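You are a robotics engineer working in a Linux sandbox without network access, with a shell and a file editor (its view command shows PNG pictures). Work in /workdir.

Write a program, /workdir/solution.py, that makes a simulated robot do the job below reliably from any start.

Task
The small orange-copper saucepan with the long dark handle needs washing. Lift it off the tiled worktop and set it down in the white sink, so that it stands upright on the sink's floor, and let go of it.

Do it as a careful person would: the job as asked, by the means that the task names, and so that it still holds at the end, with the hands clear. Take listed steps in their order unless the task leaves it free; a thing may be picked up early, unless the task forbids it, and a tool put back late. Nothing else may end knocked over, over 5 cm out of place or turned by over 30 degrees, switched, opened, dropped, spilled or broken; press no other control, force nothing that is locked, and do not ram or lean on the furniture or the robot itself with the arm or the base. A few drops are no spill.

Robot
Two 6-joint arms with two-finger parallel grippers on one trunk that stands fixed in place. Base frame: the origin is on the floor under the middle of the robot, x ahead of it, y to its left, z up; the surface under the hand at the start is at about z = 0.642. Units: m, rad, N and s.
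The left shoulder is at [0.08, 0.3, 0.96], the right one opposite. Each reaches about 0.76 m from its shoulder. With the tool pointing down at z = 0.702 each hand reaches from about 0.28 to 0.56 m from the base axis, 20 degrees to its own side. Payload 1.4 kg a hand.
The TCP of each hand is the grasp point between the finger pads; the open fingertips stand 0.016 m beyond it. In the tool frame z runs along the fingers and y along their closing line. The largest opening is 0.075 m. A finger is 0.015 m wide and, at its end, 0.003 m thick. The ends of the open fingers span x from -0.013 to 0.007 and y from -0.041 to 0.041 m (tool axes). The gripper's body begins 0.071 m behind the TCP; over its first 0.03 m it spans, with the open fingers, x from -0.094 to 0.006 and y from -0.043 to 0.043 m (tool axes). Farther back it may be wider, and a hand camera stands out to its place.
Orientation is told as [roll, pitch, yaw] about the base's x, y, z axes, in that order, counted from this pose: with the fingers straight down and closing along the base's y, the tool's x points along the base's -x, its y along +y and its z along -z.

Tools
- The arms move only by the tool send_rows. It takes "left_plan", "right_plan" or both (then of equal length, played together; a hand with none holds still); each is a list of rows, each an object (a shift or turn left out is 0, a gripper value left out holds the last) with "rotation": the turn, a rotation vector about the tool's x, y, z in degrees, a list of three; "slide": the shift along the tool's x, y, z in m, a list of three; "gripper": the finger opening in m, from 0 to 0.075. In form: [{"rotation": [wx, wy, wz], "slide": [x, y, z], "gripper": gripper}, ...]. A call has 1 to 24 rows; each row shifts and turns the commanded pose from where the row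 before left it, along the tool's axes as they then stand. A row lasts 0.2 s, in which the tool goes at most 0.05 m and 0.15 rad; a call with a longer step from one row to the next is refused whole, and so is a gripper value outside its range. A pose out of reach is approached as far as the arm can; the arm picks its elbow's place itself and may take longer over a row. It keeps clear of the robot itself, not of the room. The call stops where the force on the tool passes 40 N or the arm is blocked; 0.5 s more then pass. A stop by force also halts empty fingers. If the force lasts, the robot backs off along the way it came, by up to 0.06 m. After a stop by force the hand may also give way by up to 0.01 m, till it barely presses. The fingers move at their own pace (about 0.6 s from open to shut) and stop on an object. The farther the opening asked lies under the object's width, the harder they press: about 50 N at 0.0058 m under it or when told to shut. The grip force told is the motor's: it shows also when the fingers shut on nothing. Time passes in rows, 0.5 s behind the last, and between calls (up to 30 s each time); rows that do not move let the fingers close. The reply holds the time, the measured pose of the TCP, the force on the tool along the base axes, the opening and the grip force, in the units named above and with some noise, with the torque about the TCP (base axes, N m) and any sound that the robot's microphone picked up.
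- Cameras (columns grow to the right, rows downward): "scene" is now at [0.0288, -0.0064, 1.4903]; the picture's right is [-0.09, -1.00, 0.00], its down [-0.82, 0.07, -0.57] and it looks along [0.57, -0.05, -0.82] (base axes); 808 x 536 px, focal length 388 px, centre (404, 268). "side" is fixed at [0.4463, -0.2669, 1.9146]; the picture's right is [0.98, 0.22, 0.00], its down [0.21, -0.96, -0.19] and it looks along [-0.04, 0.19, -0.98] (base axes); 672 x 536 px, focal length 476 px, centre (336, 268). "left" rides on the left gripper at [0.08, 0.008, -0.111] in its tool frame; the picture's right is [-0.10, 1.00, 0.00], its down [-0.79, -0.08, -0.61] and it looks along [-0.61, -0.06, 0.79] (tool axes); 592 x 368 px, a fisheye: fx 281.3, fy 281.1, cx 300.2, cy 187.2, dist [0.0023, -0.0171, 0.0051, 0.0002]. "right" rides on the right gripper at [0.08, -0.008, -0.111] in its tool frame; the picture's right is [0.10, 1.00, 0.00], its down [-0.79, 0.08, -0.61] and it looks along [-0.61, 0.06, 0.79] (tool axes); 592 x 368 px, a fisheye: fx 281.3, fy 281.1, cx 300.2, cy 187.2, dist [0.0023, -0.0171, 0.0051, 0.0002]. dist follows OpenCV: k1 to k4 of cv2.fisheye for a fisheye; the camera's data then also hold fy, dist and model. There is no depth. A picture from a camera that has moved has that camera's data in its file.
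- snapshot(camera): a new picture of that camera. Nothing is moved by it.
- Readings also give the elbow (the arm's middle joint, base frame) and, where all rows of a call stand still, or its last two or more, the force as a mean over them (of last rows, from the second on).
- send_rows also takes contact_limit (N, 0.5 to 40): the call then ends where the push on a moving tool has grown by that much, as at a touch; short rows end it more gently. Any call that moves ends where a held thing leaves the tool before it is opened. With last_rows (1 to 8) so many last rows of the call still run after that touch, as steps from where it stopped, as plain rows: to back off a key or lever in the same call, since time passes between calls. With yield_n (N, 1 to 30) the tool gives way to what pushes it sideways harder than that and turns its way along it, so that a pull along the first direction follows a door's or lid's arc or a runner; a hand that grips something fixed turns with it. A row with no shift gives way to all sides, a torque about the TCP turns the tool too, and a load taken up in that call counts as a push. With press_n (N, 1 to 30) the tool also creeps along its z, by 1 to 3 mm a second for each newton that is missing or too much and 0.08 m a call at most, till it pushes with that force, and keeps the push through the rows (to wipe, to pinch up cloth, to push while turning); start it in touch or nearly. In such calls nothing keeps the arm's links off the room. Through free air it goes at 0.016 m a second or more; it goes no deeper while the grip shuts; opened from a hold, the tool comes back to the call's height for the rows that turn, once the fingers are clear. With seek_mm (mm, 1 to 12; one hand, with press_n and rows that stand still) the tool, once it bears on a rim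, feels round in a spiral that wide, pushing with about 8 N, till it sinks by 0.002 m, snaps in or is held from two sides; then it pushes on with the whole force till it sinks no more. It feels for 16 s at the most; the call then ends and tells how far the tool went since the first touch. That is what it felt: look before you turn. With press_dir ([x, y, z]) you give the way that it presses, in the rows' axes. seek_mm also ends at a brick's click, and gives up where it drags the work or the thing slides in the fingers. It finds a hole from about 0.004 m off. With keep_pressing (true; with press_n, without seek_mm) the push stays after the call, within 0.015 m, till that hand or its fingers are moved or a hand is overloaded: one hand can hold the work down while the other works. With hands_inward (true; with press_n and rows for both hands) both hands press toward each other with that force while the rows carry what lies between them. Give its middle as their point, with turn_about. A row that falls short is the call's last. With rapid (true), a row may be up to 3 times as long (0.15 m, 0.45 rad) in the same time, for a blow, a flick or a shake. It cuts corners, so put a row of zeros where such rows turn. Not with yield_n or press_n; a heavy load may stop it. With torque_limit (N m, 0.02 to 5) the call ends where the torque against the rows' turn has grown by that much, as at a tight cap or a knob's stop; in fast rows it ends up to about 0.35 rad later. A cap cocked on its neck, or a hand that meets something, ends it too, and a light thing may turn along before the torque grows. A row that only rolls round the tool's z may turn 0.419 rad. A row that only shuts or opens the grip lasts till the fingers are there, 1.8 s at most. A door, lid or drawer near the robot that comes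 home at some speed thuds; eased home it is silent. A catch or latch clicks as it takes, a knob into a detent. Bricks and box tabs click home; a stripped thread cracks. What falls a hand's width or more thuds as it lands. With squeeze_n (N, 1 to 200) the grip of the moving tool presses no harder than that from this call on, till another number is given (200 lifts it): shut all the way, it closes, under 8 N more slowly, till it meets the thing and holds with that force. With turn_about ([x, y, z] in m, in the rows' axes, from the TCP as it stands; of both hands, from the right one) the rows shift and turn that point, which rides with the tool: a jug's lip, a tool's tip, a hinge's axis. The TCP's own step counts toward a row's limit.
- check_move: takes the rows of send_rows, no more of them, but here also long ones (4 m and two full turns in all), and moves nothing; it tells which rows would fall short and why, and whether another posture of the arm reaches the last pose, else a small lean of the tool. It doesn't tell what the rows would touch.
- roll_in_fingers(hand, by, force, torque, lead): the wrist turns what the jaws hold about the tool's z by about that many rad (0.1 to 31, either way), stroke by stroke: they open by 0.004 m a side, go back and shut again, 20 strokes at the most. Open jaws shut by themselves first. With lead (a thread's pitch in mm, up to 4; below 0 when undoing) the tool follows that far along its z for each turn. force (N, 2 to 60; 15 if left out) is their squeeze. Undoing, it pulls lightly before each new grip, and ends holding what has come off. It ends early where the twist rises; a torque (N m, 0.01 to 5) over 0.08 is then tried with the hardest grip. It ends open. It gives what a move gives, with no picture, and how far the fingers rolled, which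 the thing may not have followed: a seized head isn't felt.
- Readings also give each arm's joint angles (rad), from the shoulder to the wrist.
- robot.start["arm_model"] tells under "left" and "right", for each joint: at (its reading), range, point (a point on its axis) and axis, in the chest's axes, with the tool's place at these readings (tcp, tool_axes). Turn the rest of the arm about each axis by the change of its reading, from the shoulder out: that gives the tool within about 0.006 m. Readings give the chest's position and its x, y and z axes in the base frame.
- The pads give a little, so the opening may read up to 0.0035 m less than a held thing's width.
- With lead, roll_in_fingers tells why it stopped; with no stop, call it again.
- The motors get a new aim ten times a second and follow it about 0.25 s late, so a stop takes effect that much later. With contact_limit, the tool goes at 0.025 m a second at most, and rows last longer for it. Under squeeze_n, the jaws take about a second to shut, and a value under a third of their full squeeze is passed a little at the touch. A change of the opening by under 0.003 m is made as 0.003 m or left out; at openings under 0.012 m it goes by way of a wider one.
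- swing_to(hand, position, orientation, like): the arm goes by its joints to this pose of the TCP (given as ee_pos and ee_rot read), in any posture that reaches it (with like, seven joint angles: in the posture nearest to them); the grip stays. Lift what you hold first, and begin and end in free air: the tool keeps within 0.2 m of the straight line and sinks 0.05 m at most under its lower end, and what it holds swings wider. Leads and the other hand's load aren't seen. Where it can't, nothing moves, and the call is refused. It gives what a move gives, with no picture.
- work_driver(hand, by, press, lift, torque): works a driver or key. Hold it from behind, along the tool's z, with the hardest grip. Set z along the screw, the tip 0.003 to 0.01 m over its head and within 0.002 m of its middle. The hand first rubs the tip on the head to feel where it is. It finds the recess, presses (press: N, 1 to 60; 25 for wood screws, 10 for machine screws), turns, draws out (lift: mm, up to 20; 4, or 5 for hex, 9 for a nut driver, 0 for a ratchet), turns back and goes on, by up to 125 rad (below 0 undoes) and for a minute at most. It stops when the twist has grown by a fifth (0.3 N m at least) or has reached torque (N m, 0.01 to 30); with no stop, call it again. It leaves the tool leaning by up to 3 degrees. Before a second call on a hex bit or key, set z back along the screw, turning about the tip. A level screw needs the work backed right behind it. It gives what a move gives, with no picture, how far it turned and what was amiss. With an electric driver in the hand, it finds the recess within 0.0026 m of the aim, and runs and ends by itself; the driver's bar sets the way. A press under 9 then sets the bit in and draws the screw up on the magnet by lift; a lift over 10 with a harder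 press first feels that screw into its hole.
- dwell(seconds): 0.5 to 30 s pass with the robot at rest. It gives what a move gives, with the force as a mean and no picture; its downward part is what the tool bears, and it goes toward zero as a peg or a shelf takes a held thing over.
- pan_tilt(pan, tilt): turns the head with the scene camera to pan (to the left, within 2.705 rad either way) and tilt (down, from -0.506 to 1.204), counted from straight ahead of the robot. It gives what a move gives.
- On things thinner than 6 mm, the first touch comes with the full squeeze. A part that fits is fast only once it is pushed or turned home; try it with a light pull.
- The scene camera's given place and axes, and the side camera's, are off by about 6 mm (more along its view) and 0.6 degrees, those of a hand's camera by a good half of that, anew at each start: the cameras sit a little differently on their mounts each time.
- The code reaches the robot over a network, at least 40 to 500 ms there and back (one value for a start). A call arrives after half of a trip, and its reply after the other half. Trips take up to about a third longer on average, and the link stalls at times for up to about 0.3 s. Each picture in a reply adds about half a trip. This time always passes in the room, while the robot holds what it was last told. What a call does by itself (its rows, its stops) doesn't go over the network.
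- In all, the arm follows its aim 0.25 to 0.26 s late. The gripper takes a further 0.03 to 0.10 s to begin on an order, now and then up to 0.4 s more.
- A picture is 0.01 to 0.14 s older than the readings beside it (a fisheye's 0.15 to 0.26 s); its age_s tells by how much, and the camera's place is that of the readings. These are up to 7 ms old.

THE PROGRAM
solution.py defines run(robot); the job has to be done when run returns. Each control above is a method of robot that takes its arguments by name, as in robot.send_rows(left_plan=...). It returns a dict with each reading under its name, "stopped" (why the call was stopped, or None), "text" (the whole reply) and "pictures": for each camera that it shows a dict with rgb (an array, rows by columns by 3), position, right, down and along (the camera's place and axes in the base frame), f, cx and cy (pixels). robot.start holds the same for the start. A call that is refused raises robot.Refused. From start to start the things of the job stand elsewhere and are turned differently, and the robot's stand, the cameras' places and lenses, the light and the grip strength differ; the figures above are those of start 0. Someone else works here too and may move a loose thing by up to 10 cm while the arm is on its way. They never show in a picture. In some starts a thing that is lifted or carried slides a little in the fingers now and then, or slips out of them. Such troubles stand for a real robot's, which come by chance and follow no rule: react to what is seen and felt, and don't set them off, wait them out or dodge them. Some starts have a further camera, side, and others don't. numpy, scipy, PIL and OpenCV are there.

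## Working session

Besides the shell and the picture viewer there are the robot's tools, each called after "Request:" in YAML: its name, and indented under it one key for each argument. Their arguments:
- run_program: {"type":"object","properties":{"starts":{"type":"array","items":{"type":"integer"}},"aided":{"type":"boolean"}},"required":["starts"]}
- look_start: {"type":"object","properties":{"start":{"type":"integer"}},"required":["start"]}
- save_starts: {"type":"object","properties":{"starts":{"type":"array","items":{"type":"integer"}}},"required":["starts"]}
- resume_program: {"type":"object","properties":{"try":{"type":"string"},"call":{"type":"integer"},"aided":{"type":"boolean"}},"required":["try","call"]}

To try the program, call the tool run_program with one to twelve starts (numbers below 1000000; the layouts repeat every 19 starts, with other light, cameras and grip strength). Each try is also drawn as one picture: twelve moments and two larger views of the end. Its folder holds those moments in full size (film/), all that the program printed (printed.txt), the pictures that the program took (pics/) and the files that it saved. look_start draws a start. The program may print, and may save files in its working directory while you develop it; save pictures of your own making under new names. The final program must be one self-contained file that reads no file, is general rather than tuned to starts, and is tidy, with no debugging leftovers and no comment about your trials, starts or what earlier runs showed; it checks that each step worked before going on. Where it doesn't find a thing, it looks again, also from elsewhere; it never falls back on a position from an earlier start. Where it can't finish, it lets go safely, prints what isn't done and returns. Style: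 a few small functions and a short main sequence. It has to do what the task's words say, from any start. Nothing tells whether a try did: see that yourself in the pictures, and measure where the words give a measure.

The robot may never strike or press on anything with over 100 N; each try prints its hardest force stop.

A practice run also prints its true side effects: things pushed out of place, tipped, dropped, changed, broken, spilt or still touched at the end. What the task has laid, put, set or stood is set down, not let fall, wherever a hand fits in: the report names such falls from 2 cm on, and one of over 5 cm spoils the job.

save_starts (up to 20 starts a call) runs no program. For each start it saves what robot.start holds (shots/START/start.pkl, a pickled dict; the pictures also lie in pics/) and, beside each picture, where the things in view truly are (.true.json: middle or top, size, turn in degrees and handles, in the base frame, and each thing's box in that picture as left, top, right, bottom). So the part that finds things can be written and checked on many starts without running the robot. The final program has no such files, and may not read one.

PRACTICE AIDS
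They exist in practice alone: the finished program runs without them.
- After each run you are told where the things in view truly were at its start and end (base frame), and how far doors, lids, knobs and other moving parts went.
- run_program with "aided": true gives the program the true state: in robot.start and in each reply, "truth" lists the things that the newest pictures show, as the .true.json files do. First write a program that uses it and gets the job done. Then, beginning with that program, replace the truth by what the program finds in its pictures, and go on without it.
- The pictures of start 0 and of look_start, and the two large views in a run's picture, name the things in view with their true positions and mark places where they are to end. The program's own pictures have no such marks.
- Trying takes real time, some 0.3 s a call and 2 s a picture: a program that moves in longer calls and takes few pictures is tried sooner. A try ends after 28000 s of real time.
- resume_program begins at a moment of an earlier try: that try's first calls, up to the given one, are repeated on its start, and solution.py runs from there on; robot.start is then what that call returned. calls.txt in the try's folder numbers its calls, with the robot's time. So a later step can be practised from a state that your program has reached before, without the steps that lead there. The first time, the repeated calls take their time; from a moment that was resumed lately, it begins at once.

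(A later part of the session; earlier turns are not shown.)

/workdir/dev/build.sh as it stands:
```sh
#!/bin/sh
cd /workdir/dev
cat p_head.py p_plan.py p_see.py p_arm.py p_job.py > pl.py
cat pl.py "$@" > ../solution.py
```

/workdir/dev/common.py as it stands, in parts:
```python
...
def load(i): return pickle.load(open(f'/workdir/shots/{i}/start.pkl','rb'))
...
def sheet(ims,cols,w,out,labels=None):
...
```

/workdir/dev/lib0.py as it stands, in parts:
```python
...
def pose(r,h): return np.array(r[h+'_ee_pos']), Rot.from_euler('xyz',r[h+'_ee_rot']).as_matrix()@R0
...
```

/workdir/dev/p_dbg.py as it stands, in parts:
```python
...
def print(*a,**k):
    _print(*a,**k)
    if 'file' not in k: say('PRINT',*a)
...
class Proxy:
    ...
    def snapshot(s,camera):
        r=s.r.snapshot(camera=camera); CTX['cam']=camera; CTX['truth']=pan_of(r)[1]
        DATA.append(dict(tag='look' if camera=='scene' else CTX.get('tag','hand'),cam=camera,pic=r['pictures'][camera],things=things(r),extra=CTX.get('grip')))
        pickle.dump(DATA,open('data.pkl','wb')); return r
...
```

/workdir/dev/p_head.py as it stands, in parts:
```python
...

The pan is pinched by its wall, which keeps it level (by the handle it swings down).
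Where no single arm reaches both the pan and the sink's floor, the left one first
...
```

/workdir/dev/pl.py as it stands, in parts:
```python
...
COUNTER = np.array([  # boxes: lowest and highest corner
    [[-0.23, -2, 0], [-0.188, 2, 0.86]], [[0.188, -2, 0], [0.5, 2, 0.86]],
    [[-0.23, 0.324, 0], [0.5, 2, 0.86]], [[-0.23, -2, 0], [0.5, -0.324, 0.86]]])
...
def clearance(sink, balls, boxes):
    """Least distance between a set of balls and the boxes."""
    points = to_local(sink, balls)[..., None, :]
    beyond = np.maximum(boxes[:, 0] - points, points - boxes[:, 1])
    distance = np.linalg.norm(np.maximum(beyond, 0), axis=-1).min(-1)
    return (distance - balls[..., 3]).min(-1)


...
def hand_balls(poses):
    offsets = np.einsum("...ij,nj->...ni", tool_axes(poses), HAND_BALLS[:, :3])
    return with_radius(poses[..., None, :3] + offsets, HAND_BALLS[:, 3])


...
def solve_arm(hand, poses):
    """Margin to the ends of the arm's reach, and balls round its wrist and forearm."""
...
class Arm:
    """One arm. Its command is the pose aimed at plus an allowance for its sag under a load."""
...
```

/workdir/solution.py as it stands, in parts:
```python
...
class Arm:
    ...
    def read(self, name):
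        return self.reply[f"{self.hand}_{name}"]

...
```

```bash
cd /workdir/dev; python3 - <<'EOF'
s=open('p_head.py').read()
old="The pan is pinched by its wall, which keeps it level (by the handle it swings down)."
assert old in s
open('p_head.py','w').write(s.replace(old,"The pan is pinched by its wall, close to its weight, so that it hangs level."))
EOF
./build.sh; cp ../solution.py final_v2.py; md5sum ../solution.py; wc -l ../solution.py; python3 - <<'EOF'
import ast,re,collections
src=open('/workdir/solution.py').read(); t=ast.parse(src)
names=[]
for n in ast.walk(t):
    if isinstance(n,(ast.FunctionDef,ast.ClassDef)): names.append(n.name)
for n in t.body:
    if isinstance(n,ast.Assign):
        names+= [x.id for tg in n.targets for x in ast.walk(tg) if isinstance(x,ast.Name)]
    if isinstance(n,(ast.Import,ast.ImportFrom)): names+=[a.asname or a.name for a in n.names]
print('unused:',[n for n in names if len(re.findall(r'\b%s\b'%n,src))<2])
print('long:',[i+1 for i,l in enumerate(src.split('\n')) if len(l)>100])
EOF
sed -n 1,72p ../solution.py; sed -n '/^# -* the job/,$p' ../solution.py
```

```text
9c1a08fc662b32f513b4eb7bb0ce8375  ../solution.py
727 ../solution.py
unused: ['run', 'SINK_INNER']
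long: []
"""Put the copper saucepan into the sink.

The pan is pinched by its wall, close to its weight, so that it hangs level.
Where no single arm reaches both the pan and the sink's floor, the left one first
sets it on the worktop's corner beside the sink, and the right one takes it from there.

A pan or the sink is placed by (x, y, direction); a hand by (x, y, z, yaw, lean).
"""
from collections import namedtuple
from contextlib import suppress
from functools import cache, partial
from itertools import product

import cv2
import numpy as np
from scipy.spatial.transform import Rotation

# The kitchen, with the middle of the sink as the origin of x and y.
WORKTOP_Z, SINK_FLOOR_Z, APRON_Z = 0.86, 0.642, 0.62
SINK_INNER, SINK_OUTER = np.array([0.188, 0.324]), np.array([0.22, 0.355])
SAFE = np.array([-0.14, 0.41])  # the pan is lifted this far in, clear of the worktop's edges
CORNER = np.array([[-0.14, 0.415], [-0.08, 0.44]])  # between these the pan changes hands
COUNTER = np.array([  # boxes: lowest and highest corner
    [[-0.23, -2, 0], [-0.188, 2, 0.86]], [[0.188, -2, 0], [0.5, 2, 0.86]],
    [[-0.23, 0.324, 0], [0.5, 2, 0.86]], [[-0.23, -2, 0], [0.5, -0.324, 0.86]]])
FITTINGS = np.array([
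    [[0.02, 0.665, 0], [0.5, 2, 1.06]], [[-0.01, 0.73, 0], [0.5, 0.77, 1.04]],  # appliances
    [[0.07, -0.02, 1.09], [0.5, 0.02, 1.35]], [[0.24, -0.13, 0], [0.5, 0.2, 1.0]],  # tap
    [[-0.12, -2, 0], [0.5, -0.44, 1.02]], [[0.4, -2, 0], [0.5, 2, 2]]])  # dish rack, wall

# The pan. Its handle is given by (distance from the pan's axis, height).
PAN_RADIUS, WALL_RADIUS, PAN_HEIGHT = 0.07, 0.0665, 0.078
HANDLE = np.array([[0.075, 0.067], [0.11, 0.086], [0.24, 0.104]])
# Brightness and redness of its surroundings, outer wall, inner wall and floor.
LOOKS = np.array([[0, 0], [-0.35, 0.6], [-0.8, 0], [-0.2, -0.25]])

# The robot. The hand is covered by balls (x, y, z, radius) in the tool frame.
ARM_BASE = {"left": np.array([0.06, 0.3, 0.96]), "right": np.array([0.06, -0.3, 0.96])}
UPPER_ARM, FOREARM, WRIST_LINK = 0.264, 0.2523, 0.0738
WRIST_IN_TOOL = np.array([-0.044, 0, -0.1665])
HAND_BALLS = np.array(
    [[x, s * y, z, r] for s in (1, -1) for x, y, z, r in
     [(-0.005, 0.04, -0.01, 0.012), (-0.02, 0.048, -0.055, 0.024), (-0.065, 0.05, -0.08, 0.028)]]
    + [[-0.044, 0, -0.095, 0.05], [-0.044, 0, -0.16, 0.042],
       [0.04, 0, -0.12, 0.014], [0.085, 0, -0.115, 0.024]])
OPEN = 0.075
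EMPTY, THICKEST = 0.001, 0.014  # between these openings the fingers hold the pan's wall
FOLDED = (0.27, 1.06, 0.0, 0.5)  # distance, z, yaw and lean of a hand that is drawn in
LOOKOUT = (0.36, 1.03, 0.0, 0.15)  # the same of a hand that looks round
HEAD_POSES = [(0.0, 0.95), (-0.35, 1.05), (0.4, 0.9)]

# Gripping and carrying.
LEANS, UPRIGHT_LEAN = np.radians([15, 25, 35, 45, 52]), np.radians(27)
GRIP_DEPTH = 0.042  # from the pan's rim to the TCP, along the fingers
MOST_SLIDE = 0.018  # a pan that has sunk farther in the fingers is gripped anew
HOVER = 0.095  # height of the open hand over its gripping place
LIFT = 0.045  # height of the carried pan over the worktop
CLEAR_Z = 0.99  # from this height on a hand passes over the pan
CARRY_PACE = 0.04
AMPLE, ENOUGH, LEAST = 0.045, 0.025, 0.005  # clearances
ATTEMPTS = 12

# Seeing.
PLAIN = 0.5  # the score from which a thing counts as seen
MOST_TILT = np.radians(15)  # of an upright pan, the camera's own error included

Grip = namedtuple("Grip", "hand side lean turn")
Plan = namedtuple("Plan", "margin grip goal floor")


# ---------------------------------------------------------------- geometry

# ---------------------------------------------------------------- the job

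def views(robot, arms):
    """Views of the worktop and the sink from one place after another."""
    for pan, tilt in HEAD_POSES:
        robot.pan_tilt(pan=pan, tilt=tilt)
        yield View(robot.snapshot(camera="scene")["pictures"]["scene"])
    for arm, bearing in product(arms.values(), (-0.25, 0.3)):
        arm.swing(bearing)
        arm.move(from_polar(arm.hand, [bearing, *LOOKOUT]))
        view = arm.view()
        arm.park()
        yield view


def find_sink(robot, arms):
    for view in views(robot, arms):
        if (sink := fit_sink(view)) is not None:
            return sink
    raise Trouble("the sink was not found")


def find_pan(robot, arms, sink):
    """The pan's place, and the height of the worktop or sink floor that it stands on."""
    places = to_base(sink, np.vstack([
        grid(np.arange(-0.24, 0.3, 0.012), np.arange(0.33, 1.0, 0.012), [WORKTOP_Z]),
        grid(np.arange(-0.12, 0.13, 0.012), np.arange(-0.26, 0.27, 0.012), [SINK_FLOOR_Z])]))
    for view in views(robot, arms):
        body = fit_body(view, places)
        for floor in (WORKTOP_Z, SINK_FLOOR_Z):
            if body is not None and abs(body[2] - floor) < 0.05:
                sight = body - view.eye
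                body = view.eye + sight * (floor - view.eye[2]) / sight[2]
                if (direction := fit_handle(view, body)) is not None:
                    return np.r_[body[:2], direction], floor
    raise Trouble("it was not seen standing upright anywhere")


def pinch(arm):
    """Shut the fingers on the pan's wall; if the rim jams them at their roots, grip higher."""
    arm.fingers(0)
    if arm.read("finger_gap") > THICKEST:
        arm.fingers(OPEN)
        arm.rise(0.02)
        arm.fingers(0)
    if not arm.holds_wall():
        raise Trouble("the fingers missed the pan's wall")


def take_hold(arm, grip, pan):
    """Bring the fingers astride the pan's wall, steered by the hand's camera, and pinch it."""
    body = np.r_[pan[:2], WORKTOP_Z]
    arm.swing(to_polar(arm.hand, grip_pose(grip, pan, WORKTOP_Z))[0])
    for part, leeway in ((1, 0.05), (1, 0.015), (0.1, 0.025)):
        arm.move(hover_pose(grip_pose(grip, pan, body[2]), part), pace=0.015 if part < 1 else 0.03)
        expected, around = body, np.linspace(-leeway, leeway, 9)
        body = fit_body(arm.view(), expected + grid(around, around, around))
        if body is None or np.linalg.norm((body - expected)[:2]) > leeway:
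            raise Trouble("the pan is not where it was")
        pan = np.r_[body[:2], pan[2]]
    lag = np.r_[np.clip(arm.error(), -0.01, 0.01), 0, 0]
    arm.move(grip_pose(grip, pan, body[2]) - lag, pace=0.012)
    pinch(arm)


def lift(arm, raised):
    """Raise the hand, allowing more and more for its sag, until the pan hangs free."""
    arm.move(arc(arm.hand, arm.aim, raised, 2)[0], pace=0.015)
    for _ in range(4):
        arm.move(raised, pace=0.015, loaded=True)
        if not arm.holds_wall():
            raise Trouble("the pan slipped out")
        if arm.error()[2] > -0.008:
            return


def check_hold(arm, grip):
    """The hand's camera has to show the pan level and deep in the fingers."""
    pose, beside = arm.measured()[0], np.linspace(-0.016, 0.016, 5)
    due = np.r_[held_pan(grip, pose)[:2], pose[2] - grip_pose(grip, np.zeros(3), 0)[2]]
    body = fit_body(arm.view(), due + grid(beside, beside, np.linspace(-0.048, 0.016, 9)))
    if body is None or body[2] < due[2] - MOST_SLIDE:
        raise Trouble("the pan slid in the fingers")


def lower_until_borne(arm):
    """Lower the held pan until something takes its weight off the arm."""
    arm.move(arm.aim, pace=0.012)
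    while arm.holds_wall() and arm.error()[2] < 0.004 and arm.aim[2] > SINK_FLOOR_Z - 0.02:
        arm.rise(-0.008)
    if arm.error()[2] > 0.012:
        arm.rise(arm.error()[2] - 0.006)


def set_down(arm, raised, low):
    """Carry the pan over its place and down, slowing toward the end, until it rests there."""
    descent = (above(low, height) for height in (LIFT, 0.025, 0.01))
    arm.move(raised, *descent, pace=CARRY_PACE, loaded=True)
    arm.move(low, pace=0.012)
    lower_until_borne(arm)
    if not arm.holds_wall():
        raise Trouble("the pan left the fingers")
    if arm.aim[2] > low[2] + 0.05:
        raise Trouble("the pan is caught on something")


def let_go(arm):
    """Open the fingers once the pan rests, and take the hand away."""
    if arm.holds_wall():
        with suppress(Trouble):
            lower_until_borne(arm)
    if arm.read("finger_gap") > EMPTY:
        arm.fingers(OPEN)
    if arm.aim[2] < CLEAR_Z:
        with suppress(Trouble):
            arm.move(hover_pose(arm.aim), pace=0.015)
    arm.park()


def transfer(arm, plan, pan, sink):
    """Take the pan from the worktop to the plan's goal; if the way is barred, put it back."""
    grip = plan.grip
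    take_hold(arm, grip, pan)
    taken = arm.measured()[0]
    offset = (taken - grip_pose(grip, pan, WORKTOP_Z))[:3]
    raised = raised_pose(grip, pan, WORKTOP_Z, sink) + np.r_[offset, 0, 0]
    lift(arm, raised)
    check_hold(arm, grip)
    try:
        set_down(arm, above(raised_pose(grip, plan.goal, plan.floor, sink), offset[2]),
                 above(grip_pose(grip, plan.goal, plan.floor), offset[2]))
    except Trouble:
        if arm.holds_wall():
            lift(arm, above(arm.aim, raised[2] - arm.aim[2]))
            set_down(arm, raised, taken)
        raise


def put_pan_in_sink(robot, arms):
    for arm in arms.values():
        arm.park()
    sink = find_sink(robot, arms)
    planner, detours, placed_on = Planner(sink), 0, WORKTOP_Z
    for attempts_left in reversed(range(ATTEMPTS + 1)):
        pan, floor = find_pan(robot, arms, sink)
        if floor == placed_on == SINK_FLOOR_Z:
            return
        if floor == SINK_FLOOR_Z:
            raise Trouble("it slipped in, and stands upright there")
        plan = planner.choose(pan, detours)
        if plan is None or not attempts_left:
            raise Trouble("no safe way to carry it was found")
        arm = arms[plan.grip.hand]
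        try:
            transfer(arm, plan, pan, sink)
            detours, placed_on = detours + 1, plan.floor
        except Trouble as trouble:
            print(f"Starting afresh: {trouble}.")
            del planner.grips[plan.grip]
        let_go(arm)


def run(robot):
    arms = {hand: Arm(robot, hand) for hand in ARM_BASE}
    try:
        put_pan_in_sink(robot, arms)
        print("The saucepan stands upright in the sink.")
    except (Trouble, robot.Refused) as trouble:
        print(f"Not done: the saucepan was not set down in the sink ({trouble}).")
```

Request:
run_program:
  starts: [200,201,202,203,204,205,206,207,208,209,210,211]

```text
start 200: the program ran to its end; ended at 131 s after 70 calls; force stops 0; side effects: none; picture: runs/028_start200/film.png
truly, at the start (base frame, m): small copper saucepan middle [0.488, 0.219, 0.915], turned -87.0 degrees; kitchen sink inside top [0.518, -0.25, 0.642], turned -90.0 degrees; toaster browning dial middle [0.542, 0.47, 0.898], turned to 100.0 degrees (shut 0.0, open 250.0); odds and ends drawer middle [0.473, 0.439, 0.68], slid to 0.0 (shut 0.0, open 0.328); toaster cancel button middle [0.545, 0.53, 0.898], slid to -0.0 (shut 0.0, open 0.002); second cold tap middle [0.795, -0.34, 0.976], turned to 0.0 degrees (shut 0.0, open 85.0); toaster lever middle [0.651, 0.5, 0.986], slid to -0.0 (shut 0.0, open 0.076); second tap spout middle [0.717, -0.25, 1.142], turned to 0.0 degrees (shut 0.0, open 60.0); toaster middle [0.682, 0.5, 0.955], turned -90.0 degrees; second hot tap middle [0.795, -0.16, 0.976], turned to 0.0 degrees (shut 0.0, open 85.0); plug middle [0.792, -0.092, 0.885], turned -90.0 degrees
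truly, at the end (base frame, m): small copper saucepan middle [0.528, -0.239, 0.697], turned -108.0 degrees; kitchen sink inside top [0.518, -0.25, 0.642], turned -90.0 degrees; toaster cancel button middle [0.545, 0.53, 0.898], slid to -0.0 (shut 0.0, open 0.002); toaster browning dial middle [0.542, 0.47, 0.898], turned to 100.0 degrees (shut 0.0, open 250.0)
truly, parts that move: toaster browning dial turns from 0 (shut) to 250 (open) degrees: 100 at the start, 100 to 100 on the way, 100 at the end; odds and ends drawer slides from 0 (shut) to 328 (open) mm: 0 at the start, 0 to 0 on the way, 0 at the end; toaster cancel button slides from 0 (shut) to 2 (open) mm: -0 at the start, -0 to -0 on the way, -0 at the end; second cold tap turns from 0 (shut) to 85 (open) degrees: 0 at the start, 0 to 0 on the way, 0 at the end; toaster lever slides from 0 (shut) to 76 (open) mm: -0 at the start, -0 to -0 on the way, -0 at the end; second tap spout turns from 0 (shut) to 60 (open) degrees: 0 at the start, 0 to 0 on the way, 0 at the end; second hot tap turns from 0 (shut) to 85 (open) degrees: 0 at the start, 0 to 0 on the way, 0 at the end; kettle switch turns from 0 (shut) to 14 (open) degrees: 0 at the start, 0 to 0 on the way, 0 at the end
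Starting afresh: the pan is not where it was.
The saucepan stands upright in the sink.

start 201: the program ran to its end; ended at 79 s after 34 calls; force stops 0; side effects: none; picture: runs/028_start201/film.png
truly, at the start (base frame, m): small copper saucepan middle [0.447, 0.133, 0.915], turned -177.0 degrees; kitchen sink inside top [0.568, -0.4, 0.642], turned -90.0 degrees; toaster browning dial middle [0.592, 0.32, 0.898], turned to 100.0 degrees (shut 0.0, open 250.0); odds and ends drawer middle [0.523, 0.289, 0.68], slid to 0.0 (shut 0.0, open 0.328); toaster lever middle [0.701, 0.35, 0.986], slid to -0.0 (shut 0.0, open 0.076); toaster middle [0.732, 0.35, 0.955], turned -90.0 degrees; kettle switch middle [0.623, 0.663, 0.898], turned to 0.0 degrees (shut 0.0, open 14.0)
truly, at the end (base frame, m): small copper saucepan middle [0.596, -0.326, 0.697], turned 65.0 degrees; kitchen sink inside top [0.568, -0.4, 0.642], turned -90.0 degrees
truly, parts that move: toaster browning dial turns from 0 (shut) to 250 (open) degrees: 100 at the start, 100 to 100 on the way, 100 at the end; odds and ends drawer slides from 0 (shut) to 328 (open) mm: 0 at the start, 0 to 0 on the way, 0 at the end; toaster lever slides from 0 (shut) to 76 (open) mm: -0 at the start, -0 to -0 on the way, -0 at the end; kettle switch turns from 0 (shut) to 14 (open) degrees: 0 at the start, 0 to 0 on the way, 0 at the end; second tap spout turns from 0 (shut) to 60 (open) degrees: 0 at the start, 0 to 0 on the way, 0 at the end; second hot tap turns from 0 (shut) to 85 (open) degrees: 0 at the start, 0 to 0 on the way, 0 at the end; toaster cancel button slides from 0 (shut) to 2 (open) mm: -0 at the start, -0 to -0 on the way, -0 at the end; second cold tap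 turns from 0 (shut) to 85 (open) degrees: 0 at the start, 0 to 0 on the way, 0 at the end
The saucepan stands upright in the sink.

start 202: the program ran to its end; ended at 117 s after 61 calls; force stops 0; side effects: none; picture: runs/028_start202/film.png
truly, at the start (base frame, m): small copper saucepan middle [0.445, 0.165, 0.915], turned -149.0 degrees; kitchen sink inside top [0.568, -0.3, 0.642], turned -90.0 degrees; toaster browning dial middle [0.592, 0.42, 0.898], turned to 100.0 degrees (shut 0.0, open 250.0); odds and ends drawer middle [0.523, 0.389, 0.68], slid to 0.0 (shut 0.0, open 0.328); toaster cancel button middle [0.595, 0.48, 0.898], slid to -0.0 (shut 0.0, open 0.002); toaster lever middle [0.701, 0.45, 0.986], slid to -0.0 (shut 0.0, open 0.076); second tap spout middle [0.767, -0.3, 1.142], turned to 0.0 degrees (shut 0.0, open 60.0)
truly, at the end (base frame, m): small copper saucepan middle [0.627, -0.205, 0.697], turned -91.0 degrees; kitchen sink inside top [0.568, -0.3, 0.642], turned -90.0 degrees
truly, parts that move: toaster browning dial turns from 0 (shut) to 250 (open) degrees: 100 at the start, 100 to 100 on the way, 100 at the end; odds and ends drawer slides from 0 (shut) to 328 (open) mm: 0 at the start, 0 to 0 on the way, 0 at the end; toaster cancel button slides from 0 (shut) to 2 (open) mm: -0 at the start, -0 to -0 on the way, -0 at the end; toaster lever slides from 0 (shut) to 76 (open) mm: -0 at the start, -0 to -0 on the way, -0 at the end; second tap spout turns from 0 (shut) to 60 (open) degrees: 0 at the start, 0 to 0 on the way, 0 at the end; second hot tap turns from 0 (shut) to 85 (open) degrees: 0 at the start, 0 to 0 on the way, 0 at the end; sink cupboard left door turns from 0 (shut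) to 100 (open) degrees: 0 at the start, 0 to 0 on the way, 0 at the end; second cold tap turns from 0 (shut) to 85 (open) degrees: 0 at the start, 0 to 0 on the way, 0 at the end
The saucepan stands upright in the sink.

start 203: the program ran to its end; ended at 122 s after 62 calls; force stops 0; side effects: none; picture: runs/028_start203/film.png
truly, at the start (base frame, m): small copper saucepan middle [0.505, 0.167, 0.915], turned -121.0 degrees; kitchen sink inside top [0.568, -0.3, 0.642], turned -90.0 degrees; toaster browning dial middle [0.592, 0.42, 0.898], turned to 100.0 degrees (shut 0.0, open 250.0); odds and ends drawer middle [0.523, 0.389, 0.68], slid to 0.0 (shut 0.0, open 0.328); toaster cancel button middle [0.595, 0.48, 0.898], slid to -0.0 (shut 0.0, open 0.002); toaster lever middle [0.701, 0.45, 0.986], slid to -0.0 (shut 0.0, open 0.076)
truly, at the end (base frame, m): small copper saucepan middle [0.611, -0.21, 0.697], turned -93.0 degrees; kitchen sink inside top [0.568, -0.3, 0.642], turned -90.0 degrees
truly, parts that move: toaster browning dial turns from 0 (shut) to 250 (open) degrees: 100 at the start, 100 to 100 on the way, 100 at the end; odds and ends drawer slides from 0 (shut) to 328 (open) mm: 0 at the start, 0 to 0 on the way, 0 at the end; toaster cancel button slides from 0 (shut) to 2 (open) mm: -0 at the start, -0 to -0 on the way, -0 at the end; toaster lever slides from 0 (shut) to 76 (open) mm: -0 at the start, -0 to -0 on the way, -0 at the end; second tap spout turns from 0 (shut) to 60 (open) degrees: 0 at the start, 0 to 0 on the way, 0 at the end; second hot tap turns from 0 (shut) to 85 (open) degrees: 0 at the start, 0 to 0 on the way, 0 at the end; sink cupboard left door turns from 0 (shut)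 to 100 (open) degrees: 0 at the start, 0 to 0 on the way, 0 at the end; second cold tap turns from 0 (shut) to 85 (open) degrees: 0 at the start, 0 to 0 on the way, 0 at the end
Starting afresh: the pan is not where it was.
Starting afresh: stopped in row 9 (left hand): the held thing left the tool; the commanded pose is now the measured one.
The saucepan stands upright in the sink.

start 204: the program ran to its end; ended at 122 s after 69 calls; force stops 0; side effects: none; picture: runs/028_start204/film.png
truly, at the start (base frame, m): small copper saucepan middle [0.448, 0.374, 0.915], turned 150.0 degrees; kitchen sink inside top [0.568, -0.25, 0.642], turned -90.0 degrees; toaster browning dial middle [0.592, 0.47, 0.898], turned to 100.0 degrees (shut 0.0, open 250.0); odds and ends drawer middle [0.523, 0.439, 0.68], slid to 0.0 (shut 0.0, open 0.328); kettle switch middle [0.623, 0.813, 0.898], turned to 0.0 degrees (shut 0.0, open 14.0); toaster lever middle [0.701, 0.5, 0.986], slid to -0.0 (shut 0.0, open 0.076)
truly, at the end (base frame, m): small copper saucepan middle [0.544, -0.209, 0.697], turned 109.0 degrees; kitchen sink inside top [0.568, -0.25, 0.642], turned -90.0 degrees
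truly, parts that move: toaster browning dial turns from 0 (shut) to 250 (open) degrees: 100 at the start, 100 to 100 on the way, 100 at the end; odds and ends drawer slides from 0 (shut) to 328 (open) mm: 0 at the start, 0 to 0 on the way, 0 at the end; kettle switch turns from 0 (shut) to 14 (open) degrees: 0 at the start, 0 to 0 on the way, 0 at the end; toaster lever slides from 0 (shut) to 76 (open) mm: -0 at the start, -0 to -0 on the way, -0 at the end; second tap spout turns from 0 (shut) to 60 (open) degrees: 0 at the start, 0 to 0 on the way, 0 at the end; toaster cancel button slides from 0 (shut) to 2 (open) mm: -0 at the start, -0 to -0 on the way, -0 at the end; second hot tap turns from 0 (shut) to 85 (open) degrees: 0 at the start, 0 to 0 on the way, 0 at the end; second cold tap turns from 0 (shut) to 85 (open) degrees: 0 at the start, 0 to 0 on the way, 0 at the end
Starting afresh: the pan is not where it was.
The saucepan stands upright in the sink.

start 205: the program ran to its end; ended at 171 s after 87 calls; force stops 0; side effects: none; picture: runs/028_start205/film.png
truly, at the start (base frame, m): small copper saucepan middle [0.451, 0.278, 0.915], turned -156.0 degrees; kitchen sink inside top [0.568, -0.3, 0.642], turned -90.0 degrees; toaster browning dial middle [0.592, 0.42, 0.898], turned to 100.0 degrees (shut 0.0, open 250.0); toaster cancel button middle [0.595, 0.48, 0.898], slid to -0.0 (shut 0.0, open 0.002); odds and ends drawer middle [0.523, 0.389, 0.68], slid to 0.0 (shut 0.0, open 0.328); toaster lever middle [0.701, 0.45, 0.986], slid to -0.0 (shut 0.0, open 0.076); toaster middle [0.732, 0.45, 0.955], turned -90.0 degrees; kettle switch middle [0.623, 0.763, 0.898], turned to 0.0 degrees (shut 0.0, open 14.0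)
truly, at the end (base frame, m): small copper saucepan middle [0.591, -0.333, 0.697], turned -96.0 degrees; kitchen sink inside top [0.568, -0.3, 0.642], turned -90.0 degrees
truly, parts that move: toaster browning dial turns from 0 (shut) to 250 (open) degrees: 100 at the start, 100 to 100 on the way, 100 at the end; toaster cancel button slides from 0 (shut) to 2 (open) mm: -0 at the start, -0 to -0 on the way, -0 at the end; odds and ends drawer slides from 0 (shut) to 328 (open) mm: 0 at the start, 0 to 0 on the way, 0 at the end; toaster lever slides from 0 (shut) to 76 (open) mm: -0 at the start, -0 to -0 on the way, -0 at the end; kettle switch turns from 0 (shut) to 14 (open) degrees: 0 at the start, 0 to 0 on the way, 0 at the end; second tap spout turns from 0 (shut) to 60 (open) degrees: 0 at the start, 0 to 0 on the way, 0 at the end; second hot tap turns from 0 (shut) to 85 (open) degrees: 0 at the start, 0 to 0 on the way, 0 at the end; second cold tap turns from 0 (shut) to 85 (open) degrees: 0 at the start, 0 to 0 on the way, 0 at the end
The saucepan stands upright in the sink.

start 206: the program ran to its end; ended at 169 s after 95 calls; force stops 0; side effects: none; picture: runs/028_start206/film.png
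truly, at the start (base frame, m): small copper saucepan middle [0.546, 0.284, 0.915], turned -124.0 degrees; kitchen sink inside top [0.518, -0.2, 0.642], turned -90.0 degrees; toaster browning dial middle [0.542, 0.52, 0.898], turned to 100.0 degrees (shut 0.0, open 250.0); odds and ends drawer middle [0.473, 0.489, 0.68], slid to 0.0 (shut 0.0, open 0.328); toaster lever middle [0.651, 0.55, 0.986], slid to -0.0 (shut 0.0, open 0.076); second cold tap middle [0.795, -0.29, 0.976], turned to 0.0 degrees (shut 0.0, open 85.0); toaster middle [0.682, 0.55, 0.955], turned -90.0 degrees; kettle switch middle [0.573, 0.863, 0.898], turned to 0.0 degrees (shut 0.0, open 14.0); second tap spout middle [0.717, -0.2, 1.142], turned to 0.0 degrees (shut 0.0, open 60.0)
truly, at the end (base frame, m): small copper saucepan middle [0.519, -0.166, 0.697], turned -103.0 degrees; kitchen sink inside top [0.518, -0.2, 0.642], turned -90.0 degrees; toaster browning dial middle [0.542, 0.52, 0.898], turned to 100.0 degrees (shut 0.0, open 250.0)
truly, parts that move: toaster browning dial turns from 0 (shut) to 250 (open) degrees: 100 at the start, 100 to 100 on the way, 100 at the end; odds and ends drawer slides from 0 (shut) to 328 (open) mm: 0 at the start, 0 to 0 on the way, 0 at the end; toaster lever slides from 0 (shut) to 76 (open) mm: -0 at the start, -0 to -0 on the way, -0 at the end; second cold tap turns from 0 (shut) to 85 (open) degrees: 0 at the start, 0 to 0 on the way, 0 at the end; kettle switch turns from 0 (shut) to 14 (open) degrees: 0 at the start, 0 to 0 on the way, 0 at the end; second tap spout turns from 0 (shut) to 60 (open) degrees: 0 at the start, 0 to 0 on the way, 0 at the end; second hot tap turns from 0 (shut) to 85 (open) degrees: 0 at the start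, 0 to 0 on the way, 0 at the end; toaster cancel button slides from 0 (shut) to 2 (open) mm: -0 at the start, -0 to -0 on the way, -0 at the end
Starting afresh: the pan is not where it was.
Starting afresh: stopped in row 21 (left hand): the arm was blocked; the commanded pose is now the measured one.
The saucepan stands upright in the sink.

start 207: the program ran to its end; ended at 125 s after 61 calls; force stops 0; side effects: none; picture: runs/028_start207/film.png
truly, at the start (base frame, m): small copper saucepan middle [0.49, 0.26, 0.915], turned 171.0 degrees; kitchen sink inside top [0.518, -0.3, 0.642], turned -90.0 degrees; toaster browning dial middle [0.542, 0.42, 0.898], turned to 100.0 degrees (shut 0.0, open 250.0); odds and ends drawer middle [0.473, 0.389, 0.68], slid to 0.0 (shut 0.0, open 0.328); toaster lever middle [0.651, 0.45, 0.986], slid to -0.0 (shut 0.0, open 0.076); toaster middle [0.682, 0.45, 0.955], turned -90.0 degrees; kettle switch middle [0.573, 0.763, 0.898], turned to 0.0 degrees (shut 0.0, open 14.0); second tap spout middle [0.717, -0.3, 1.142], turned to 0.0 degrees (shut 0.0, open 60.0); second cold tap middle [0.795, -0.39, 0.976], turned to 0.0 degrees (shut 0.0, open 85.0); second hot tap middle [0.795, -0.21, 0.976], turned to 0.0 degrees (shut 0.0, open 85.0); plug middle [0.792, -0.138, 0.885], turned -90.0 degrees
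truly, at the end (base frame, m): small copper saucepan middle [0.541, -0.2, 0.697], turned -93.0 degrees; kitchen sink inside top [0.518, -0.3, 0.642], turned -90.0 degrees; toaster cancel button middle [0.545, 0.48, 0.898], slid to -0.0 (shut 0.0, open 0.002); toaster browning dial middle [0.542, 0.42, 0.898], turned to 100.0 degrees (shut 0.0, open 250.0)
truly, parts that move: toaster browning dial turns from 0 (shut) to 250 (open) degrees: 100 at the start, 100 to 100 on the way, 100 at the end; odds and ends drawer slides from 0 (shut) to 328 (open) mm: 0 at the start, 0 to 0 on the way, 0 at the end; toaster lever slides from 0 (shut) to 76 (open) mm: -0 at the start, -0 to -0 on the way, -0 at the end; kettle switch turns from 0 (shut) to 14 (open) degrees: 0 at the start, 0 to 0 on the way, 0 at the end; second tap spout turns from 0 (shut) to 60 (open) degrees: 0 at the start, 0 to 0 on the way, 0 at the end; second cold tap turns from 0 (shut) to 85 (open) degrees: 0 at the start, 0 to 0 on the way, 0 at the end; second hot tap turns from 0 (shut) to 85 (open) degrees: 0 at the start, 0 to 0 on the way, 0 at the end; toaster cancel button slides from 0 (shut) to 2 (open) mm: -0 at the start, -0 to -0 on the way, -0 at the end
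The saucepan stands upright in the sink.

start 208: the program ran to its end; ended at 114 s after 62 calls; force stops 0; side effects: none; picture: runs/028_start208/film.png
truly, at the start (base frame, m): small copper saucepan middle [0.496, 0.169, 0.915], turned -147.0 degrees; kitchen sink inside top [0.518, -0.3, 0.642], turned -90.0 degrees; toaster browning dial middle [0.542, 0.42, 0.898], turned to 100.0 degrees (shut 0.0, open 250.0); toaster cancel button middle [0.545, 0.48, 0.898], slid to -0.0 (shut 0.0, open 0.002); odds and ends drawer middle [0.473, 0.389, 0.68], slid to 0.0 (shut 0.0, open 0.328); toaster lever middle [0.651, 0.45, 0.986], slid to -0.0 (shut 0.0, open 0.076); toaster middle [0.682, 0.45, 0.955], turned -90.0 degrees; second tap spout middle [0.717, -0.3, 1.142], turned to 0.0 degrees (shut 0.0, open 60.0); second hot tap middle [0.795, -0.21, 0.976], turned to 0.0 degrees (shut 0.0, open 85.0); second cold tap middle [0.795, -0.39, 0.976], turned to 0.0 degrees (shut 0.0, open 85.0); plug middle [0.792, -0.107, 0.885], turned -90.0 degrees
truly, at the end (base frame, m): small copper saucepan middle [0.517, -0.246, 0.697], turned -119.0 degrees; kitchen sink inside top [0.518, -0.3, 0.642], turned -90.0 degrees; toaster browning dial middle [0.542, 0.42, 0.898], turned to 100.0 degrees (shut 0.0, open 250.0)
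truly, parts that move: toaster browning dial turns from 0 (shut) to 250 (open) degrees: 100 at the start, 100 to 100 on the way, 100 at the end; toaster cancel button slides from 0 (shut) to 2 (open) mm: -0 at the start, -0 to -0 on the way, -0 at the end; odds and ends drawer slides from 0 (shut) to 328 (open) mm: 0 at the start, 0 to 0 on the way, 0 at the end; toaster lever slides from 0 (shut) to 76 (open) mm: -0 at the start, -0 to -0 on the way, -0 at the end; second tap spout turns from 0 (shut) to 60 (open) degrees: 0 at the start, 0 to 0 on the way, 0 at the end; second hot tap turns from 0 (shut) to 85 (open) degrees: 0 at the start, 0 to 0 on the way, 0 at the end; second cold tap turns from 0 (shut) to 85 (open) degrees: 0 at the start, 0 to 0 on the way, 0 at the end; sink cupboard left door turns from 0 (shut) to 100 (open) degrees: 0 at the start, 0 to 0 on the way, 0 at the end
The saucepan stands upright in the sink.

start 209: the program ran to its end; ended at 144 s after 83 calls; force stops 0; side effects: none; picture: runs/028_start209/film.png
truly, at the start (base frame, m): small copper saucepan middle [0.424, 0.213, 0.915], turned -130.0 degrees; kitchen sink inside top [0.518, -0.25, 0.642], turned -90.0 degrees; toaster browning dial middle [0.542, 0.47, 0.898], turned to 100.0 degrees (shut 0.0, open 250.0); odds and ends drawer middle [0.473, 0.439, 0.68], slid to 0.0 (shut 0.0, open 0.328); toaster cancel button middle [0.545, 0.53, 0.898], slid to -0.0 (shut 0.0, open 0.002); second cold tap middle [0.795, -0.34, 0.976], turned to 0.0 degrees (shut 0.0, open 85.0); toaster lever middle [0.651, 0.5, 0.986], slid to -0.0 (shut 0.0, open 0.076); second tap spout middle [0.717, -0.25, 1.142], turned to 0.0 degrees (shut 0.0, open 60.0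); toaster middle [0.682, 0.5, 0.955], turned -90.0 degrees; second hot tap middle [0.795, -0.16, 0.976], turned to 0.0 degrees (shut 0.0, open 85.0)
truly, at the end (base frame, m): small copper saucepan middle [0.535, -0.242, 0.697], turned -103.0 degrees; kitchen sink inside top [0.518, -0.25, 0.642], turned -90.0 degrees; toaster cancel button middle [0.545, 0.53, 0.898], slid to -0.0 (shut 0.0, open 0.002); toaster browning dial middle [0.542, 0.47, 0.898], turned to 100.0 degrees (shut 0.0, open 250.0)
truly, parts that move: toaster browning dial turns from 0 (shut) to 250 (open) degrees: 100 at the start, 100 to 100 on the way, 100 at the end; odds and ends drawer slides from 0 (shut) to 328 (open) mm: 0 at the start, 0 to 0 on the way, 0 at the end; toaster cancel button slides from 0 (shut) to 2 (open) mm: -0 at the start, -0 to -0 on the way, -0 at the end; second cold tap turns from 0 (shut) to 85 (open) degrees: 0 at the start, 0 to 0 on the way, 0 at the end; toaster lever slides from 0 (shut) to 76 (open) mm: -0 at the start, -0 to -0 on the way, -0 at the end; second tap spout turns from 0 (shut) to 60 (open) degrees: 0 at the start, 0 to 0 on the way, 0 at the end; second hot tap turns from 0 (shut) to 85 (open) degrees: 0 at the start, 0 to 0 on the way, 0 at the end; sink cupboard left door turns from 0 (shut) to 100 (open) degrees: 0 at the start, 0 to 0 on the way, 0 at the end
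Starting afresh: stopped in row 12 (left hand): the held thing left the tool; the commanded pose is now the measured one.
The saucepan stands upright in the sink.

start 210: the program ran to its end; ended at 129 s after 61 calls; force stops 0; side effects: none; picture: runs/028_start210/film.png
truly, at the start (base frame, m): small copper saucepan middle [0.452, 0.223, 0.915], turned 175.0 degrees; kitchen sink inside top [0.568, -0.3, 0.642], turned -90.0 degrees; toaster browning dial middle [0.592, 0.42, 0.898], turned to 100.0 degrees (shut 0.0, open 250.0); odds and ends drawer middle [0.523, 0.389, 0.68], slid to 0.0 (shut 0.0, open 0.328); toaster lever middle [0.701, 0.45, 0.986], slid to -0.0 (shut 0.0, open 0.076); toaster middle [0.732, 0.45, 0.955], turned -90.0 degrees; kettle switch middle [0.623, 0.763, 0.898], turned to 0.0 degrees (shut 0.0, open 14.0)
truly, at the end (base frame, m): small copper saucepan middle [0.562, -0.223, 0.697], turned 107.0 degrees; kitchen sink inside top [0.568, -0.3, 0.642], turned -90.0 degrees
truly, parts that move: toaster browning dial turns from 0 (shut) to 250 (open) degrees: 100 at the start, 100 to 100 on the way, 100 at the end; odds and ends drawer slides from 0 (shut) to 328 (open) mm: 0 at the start, 0 to 0 on the way, 0 at the end; toaster lever slides from 0 (shut) to 76 (open) mm: -0 at the start, -0 to -0 on the way, -0 at the end; kettle switch turns from 0 (shut) to 14 (open) degrees: 0 at the start, 0 to 0 on the way, 0 at the end; second tap spout turns from 0 (shut) to 60 (open) degrees: 0 at the start, 0 to 0 on the way, 0 at the end; toaster cancel button slides from 0 (shut) to 2 (open) mm: -0 at the start, -0 to -0 on the way, -0 at the end; second hot tap turns from 0 (shut) to 85 (open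) degrees: 0 at the start, 0 to 0 on the way, 0 at the end; second cold tap turns from 0 (shut) to 85 (open) degrees: 0 at the start, 0 to 0 on the way, 0 at the end
The saucepan stands upright in the sink.

start 211: the program ran to its end; ended at 117 s after 62 calls; force stops 0; side effects: none; picture: runs/028_start211/film.png
truly, at the start (base frame, m): small copper saucepan middle [0.591, 0.215, 0.915], turned -120.0 degrees; kitchen sink inside top [0.568, -0.25, 0.642], turned -90.0 degrees; toaster browning dial middle [0.592, 0.47, 0.898], turned to 100.0 degrees (shut 0.0, open 250.0); odds and ends drawer middle [0.523, 0.439, 0.68], slid to 0.0 (shut 0.0, open 0.328); toaster cancel button middle [0.595, 0.53, 0.898], slid to -0.0 (shut 0.0, open 0.002); toaster lever middle [0.701, 0.5, 0.986], slid to -0.0 (shut 0.0, open 0.076); toaster middle [0.732, 0.5, 0.955], turned -90.0 degrees
truly, at the end (base frame, m): small copper saucepan middle [0.618, -0.163, 0.697], turned -90.0 degrees; kitchen sink inside top [0.568, -0.25, 0.642], turned -90.0 degrees; toaster browning dial middle [0.592, 0.47, 0.898], turned to 100.0 degrees (shut 0.0, open 250.0)
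truly, parts that move: toaster browning dial turns from 0 (shut) to 250 (open) degrees: 100 at the start, 100 to 100 on the way, 100 at the end; odds and ends drawer slides from 0 (shut) to 328 (open) mm: 0 at the start, 0 to 0 on the way, 0 at the end; toaster cancel button slides from 0 (shut) to 2 (open) mm: -0 at the start, -0 to -0 on the way, -0 at the end; toaster lever slides from 0 (shut) to 76 (open) mm: -0 at the start, -0 to -0 on the way, -0 at the end; second tap spout turns from 0 (shut) to 60 (open) degrees: 0 at the start, 0 to 0 on the way, 0 at the end; second cold tap turns from 0 (shut) to 85 (open) degrees: 0 at the start, 0 to 0 on the way, 0 at the end; second hot tap turns from 0 (shut) to 85 (open) degrees: 0 at the start, 0 to 0 on the way, 0 at the end; sink cupboard left door turns from 0 (shut) to 100 (open) degrees: 0 at the start, 0 to 0 on the way, 0 at the end
The saucepan stands upright in the sink.
```

```bash
cd /workdir/runs; awk '{printf "%s:%s:%s ", $1,$2,substr($4,1,4)}' 028_start206/calls.txt; echo; ls 028_start206/pics | grep png | tr '\n' ' '; ls 028_start206/film
```

```text
1:1.8:send 2:4.9:send 3:6.1:send 4:7.8:send 5:11.6:send 6:12.7:send 7:13.8:pan_ 8:13.8:snap 9:23.2:pan_ 10:23.3:snap 11:28.0:send 12:30.6:send 13:30.6:snap 14:32.9:send 15:37.8:send 16:39.0:send 17:40.0:pan_ 18:40.1:snap 19:45.0:send 20:47.0:send 21:47.0:snap 22:48.7:send 23:48.7:snap 24:50.9:send 25:51.0:snap 26:53.2:send 27:55.0:send 28:55.9:send 29:57.1:send 30:57.8:send 31:57.9:snap 32:61.5:send 33:62.6:send 34:63.4:send 35:64.1:send 36:64.9:send 37:66.4:send 38:68.4:send 39:73.8:send 40:75.3:send 41:76.5:send 42:77.5:pan_ 43:77.5:snap 44:83.1:send 45:84.6:send 46:84.7:snap 47:86.5:send 48:86.5:snap 49:89.3:send 50:89.3:snap 51:91.3:send 52:92.9:send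 53:93.8:send 54:95.2:send 55:96.1:send 56:96.2:snap 57:102.3:send 58:104.7:send 59:107.6:send 60:111.2:send 61:112.5:send 62:113.3:send 63:114.0:send 64:114.8:send 65:116.3:send 66:118.5:send 67:122.9:send 68:124.1:send 69:125.1:pan_ 70:125.2:snap 71:130.4:send 72:132.7:send 73:132.7:snap 74:134.3:send 75:134.3:snap 76:137.1:send 77:137.1:snap 78:139.0:send 79:140.5:send 80:141.5:send 81:142.8:send 82:144.0:send 83:144.0:snap 84:149.1:send 85:152.3:send 86:153.0:send 87:153.8:send 88:155.3:send 89:157.5:send 90:160.2:send 91:165.6:send 92:166.8:send 93:167.9:send 94:169.0:pan_ 95:169.0:snap 
000_left.png 000_right.png 000_scene.png 000_side.png 010_scene.png 013_scene.png 017_left.png 023_scene.png 027_left.png 029_left.png 031_left.png 038_left.png 053_scene.png 057_left.png 059_left.png 062_left.png 069_left.png 087_scene.png 091_left.png 093_left.png 095_left.png 102_left.png 117_scene.png 00_0s.png
01_14s.png
02_23s.png
03_40s.png
04_61s.png
05_74s.png
06_89s.png
07_102s.png
08_125s.png
09_141s.png
10_158s.png
11_169s.png
```

View /workdir/runs/028_start206/film.png

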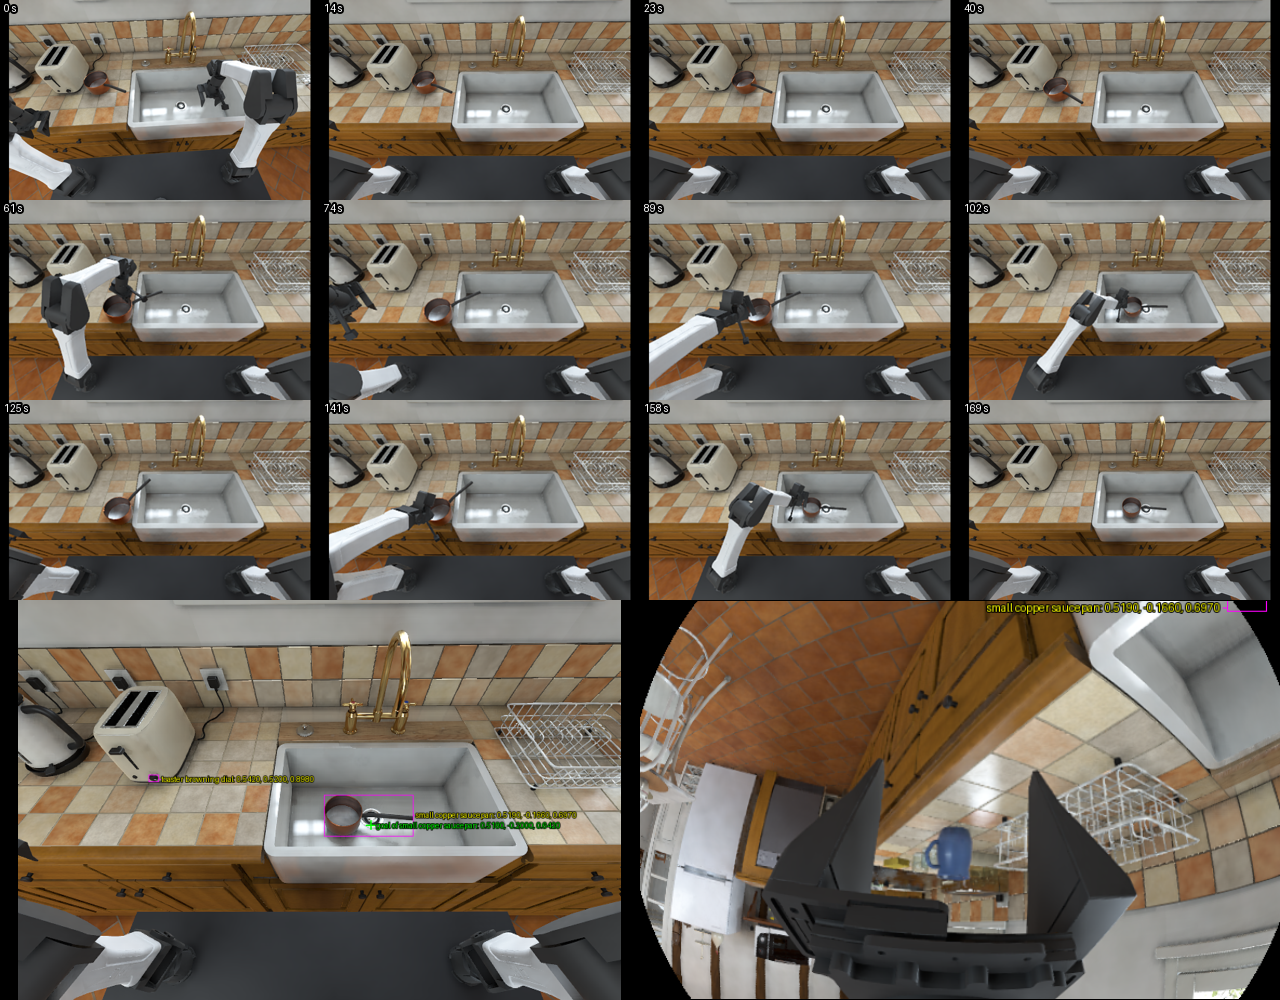

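```bash
cd /workdir/dev; cat > p_probe.py <<'EOF'


def run(robot):
    r = robot.start
    print(r["text"][:700])
    t = r.get("truth"); t = t["things"] if isinstance(t, dict) else t
    print([(x['centre'], x['yaw'], x['tilt']) for x in t or [] if 'saucepan' in x['name']])
    arm = Arm(robot, "left"); pose = arm.aim; sink = np.array([0.518, -0.2, 0])
    reach, balls = solve_arm("left", pose)
    print(pose.round(3), "reach", reach)
    for b in np.vstack([balls, hand_balls(pose)]):
        print(b.round(3), round(float(clearance(sink, b[None], COUNTER)), 3))
    robot.snapshot(camera="left"); robot.snapshot(camera="scene")
    try: robot.snapshot(camera="side")
    except Exception as e: print(e)
EOF
./build.sh p_probe.py
```

```text
(no output)
```

Request:
resume_program:
  try: "028_start206"
  call: 57
  aided: true

```text
start 206: the program ran to its end; ended at 103 s after 3 calls; force stops 0; side effects: milk pan is still touched; picture: runs/029_start206/film.png
truly, at the start (base frame, m): small copper saucepan middle [0.546, 0.284, 0.915], turned -124.0 degrees; kitchen sink inside top [0.518, -0.2, 0.642], turned -90.0 degrees; toaster browning dial middle [0.542, 0.52, 0.898], turned to 100.0 degrees (shut 0.0, open 250.0); odds and ends drawer middle [0.473, 0.489, 0.68], slid to 0.0 (shut 0.0, open 0.328); toaster lever middle [0.651, 0.55, 0.986], slid to -0.0 (shut 0.0, open 0.076); second cold tap middle [0.795, -0.29, 0.976], turned to 0.0 degrees (shut 0.0, open 85.0); toaster middle [0.682, 0.55, 0.955], turned -90.0 degrees; kettle switch middle [0.573, 0.863, 0.898], turned to 0.0 degrees (shut 0.0, open 14.0); second tap spout middle [0.717, -0.2, 1.142], turned to 0.0 degrees (shut 0.0, open 60.0)
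truly, at the end (base frame, m): small copper saucepan middle [0.517, -0.171, 0.716], turned -103.0 degrees; kitchen sink inside top [0.518, -0.2, 0.642], turned -90.0 degrees; plug middle [0.792, 0.059, 0.885], turned -90.0 degrees; second hot tap middle [0.795, -0.11, 0.976], turned to 0.0 degrees (shut 0.0, open 85.0); sink cupboard left door middle [0.318, 0.03, 0.343], turned to 0.0 degrees (shut 0.0, open 100.0)
truly, parts that move: toaster browning dial turns from 0 (shut) to 250 (open) degrees: 100 at the start, 100 to 100 on the way, 100 at the end; odds and ends drawer slides from 0 (shut) to 328 (open) mm: 0 at the start, 0 to 0 on the way, 0 at the end; toaster lever slides from 0 (shut) to 76 (open) mm: -0 at the start, -0 to -0 on the way, -0 at the end; second cold tap turns from 0 (shut) to 85 (open) degrees: 0 at the start, 0 to 0 on the way, 0 at the end; kettle switch turns from 0 (shut) to 14 (open) degrees: 0 at the start, 0 to 0 on the way, 0 at the end; second tap spout turns from 0 (shut) to 60 (open) degrees: 0 at the start, 0 to 0 on the way, 0 at the end; second hot tap turns from 0 (shut) to 85 (open) degrees: 0 at the start, 0 to 0 on the way, 0 at the end; sink cupboard left door turns from 0 (shut) to 100 (open) degrees: 0 at the start, 0 to 0 on the way, 0 at the end
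time_s: 102.3
left_ee_pos: [0.5607, -0.038, 0.6893]
left_ee_rot: [-0.156, -0.793, -0.173]
left_contact_force: [0.7, -0.5, -2.1]
left_moment: [0.76, 0.09, 0.06]
left_finger_gap: 0.0081
left_gripper_force: 54.7
left_joint angles: [0.616, 1.225, 0.0, 1.279, -0.155, 1.733, 0.311]
left_elbow: [0.279, 0.145, 1.049]
right_ee_pos: [0.1672, -0.5458, 1.0616]
right_ee_rot: [-0.007, -0.503, -1.148]
right_contact_force: [0.8, 0.4, 0.1]
right_moment: [-0.01, 0.04, -0.04]
right_finger_gap: 0.0751
right_gripper_force: 0.0
right_joint angles: [-1.157, -0.264, 0.0, 1.758, 1.145, 1.573, -0.007]
right_elbow: [0.0401, -0.2561, 1.2149]
left joints allow a turn about the tool's z of: [2.443, -1.571]
chest position
[([0.517, -0.171, 0.716], -103.0, 8)]
[ 0.561 -0.038  0.689 -0.173  0.793] reach 0.10468605028654565
[ 0.509 -0.05   0.878  0.042] 0.133
[0.435 0.007 0.892 0.042] 0.068
[0.384 0.047 0.939 0.042] 0.054
[0.333 0.087 0.986 0.042] 0.084
[0.564 0.002 0.7   0.012] 0.11
[0.544 0.014 0.742 0.024] 0.086
[0.558 0.013 0.792 0.028] 0.083
[ 0.55  -0.077  0.7    0.012] 0.144
[ 0.528 -0.081  0.742  0.024] 0.154
[ 0.541 -0.085  0.792  0.028] 0.137
[ 0.524 -0.032  0.787  0.05 ] 0.106
[ 0.479 -0.024  0.833  0.042] 0.106
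[ 0.449 -0.018  0.745  0.014] 0.105
[ 0.421 -0.014  0.709  0.024] 0.067
```

```bash
cd /workdir/dev; python3 - <<'EOF'
from common import *
from PIL import Image
m=load(0)['arm_model']['left']
J=m['joints'] if 'joints' in m else m
print([ (j['at'],j['range']) for j in (J if isinstance(J,list) else J.values()) if isinstance(j,dict) and 'range' in j])
fs=sorted(glob.glob('/workdir/runs/029_start206/pics/*.png'))[-3:]; print(fs)
ims=[np.array(Image.open(f).convert('RGB')) for f in fs]
sheet(ims,3,600,'/tmp/s.png',fs)
EOF
grep -rl "blocked" ../runs/*/log.txt ../runs/*/printed.txt
```

```text
[]
['/workdir/runs/029_start206/pics/074_left.png', '/workdir/runs/029_start206/pics/075_scene.png', '/workdir/runs/029_start206/pics/076_side.png']
../runs/028_start206/printed.txt
```

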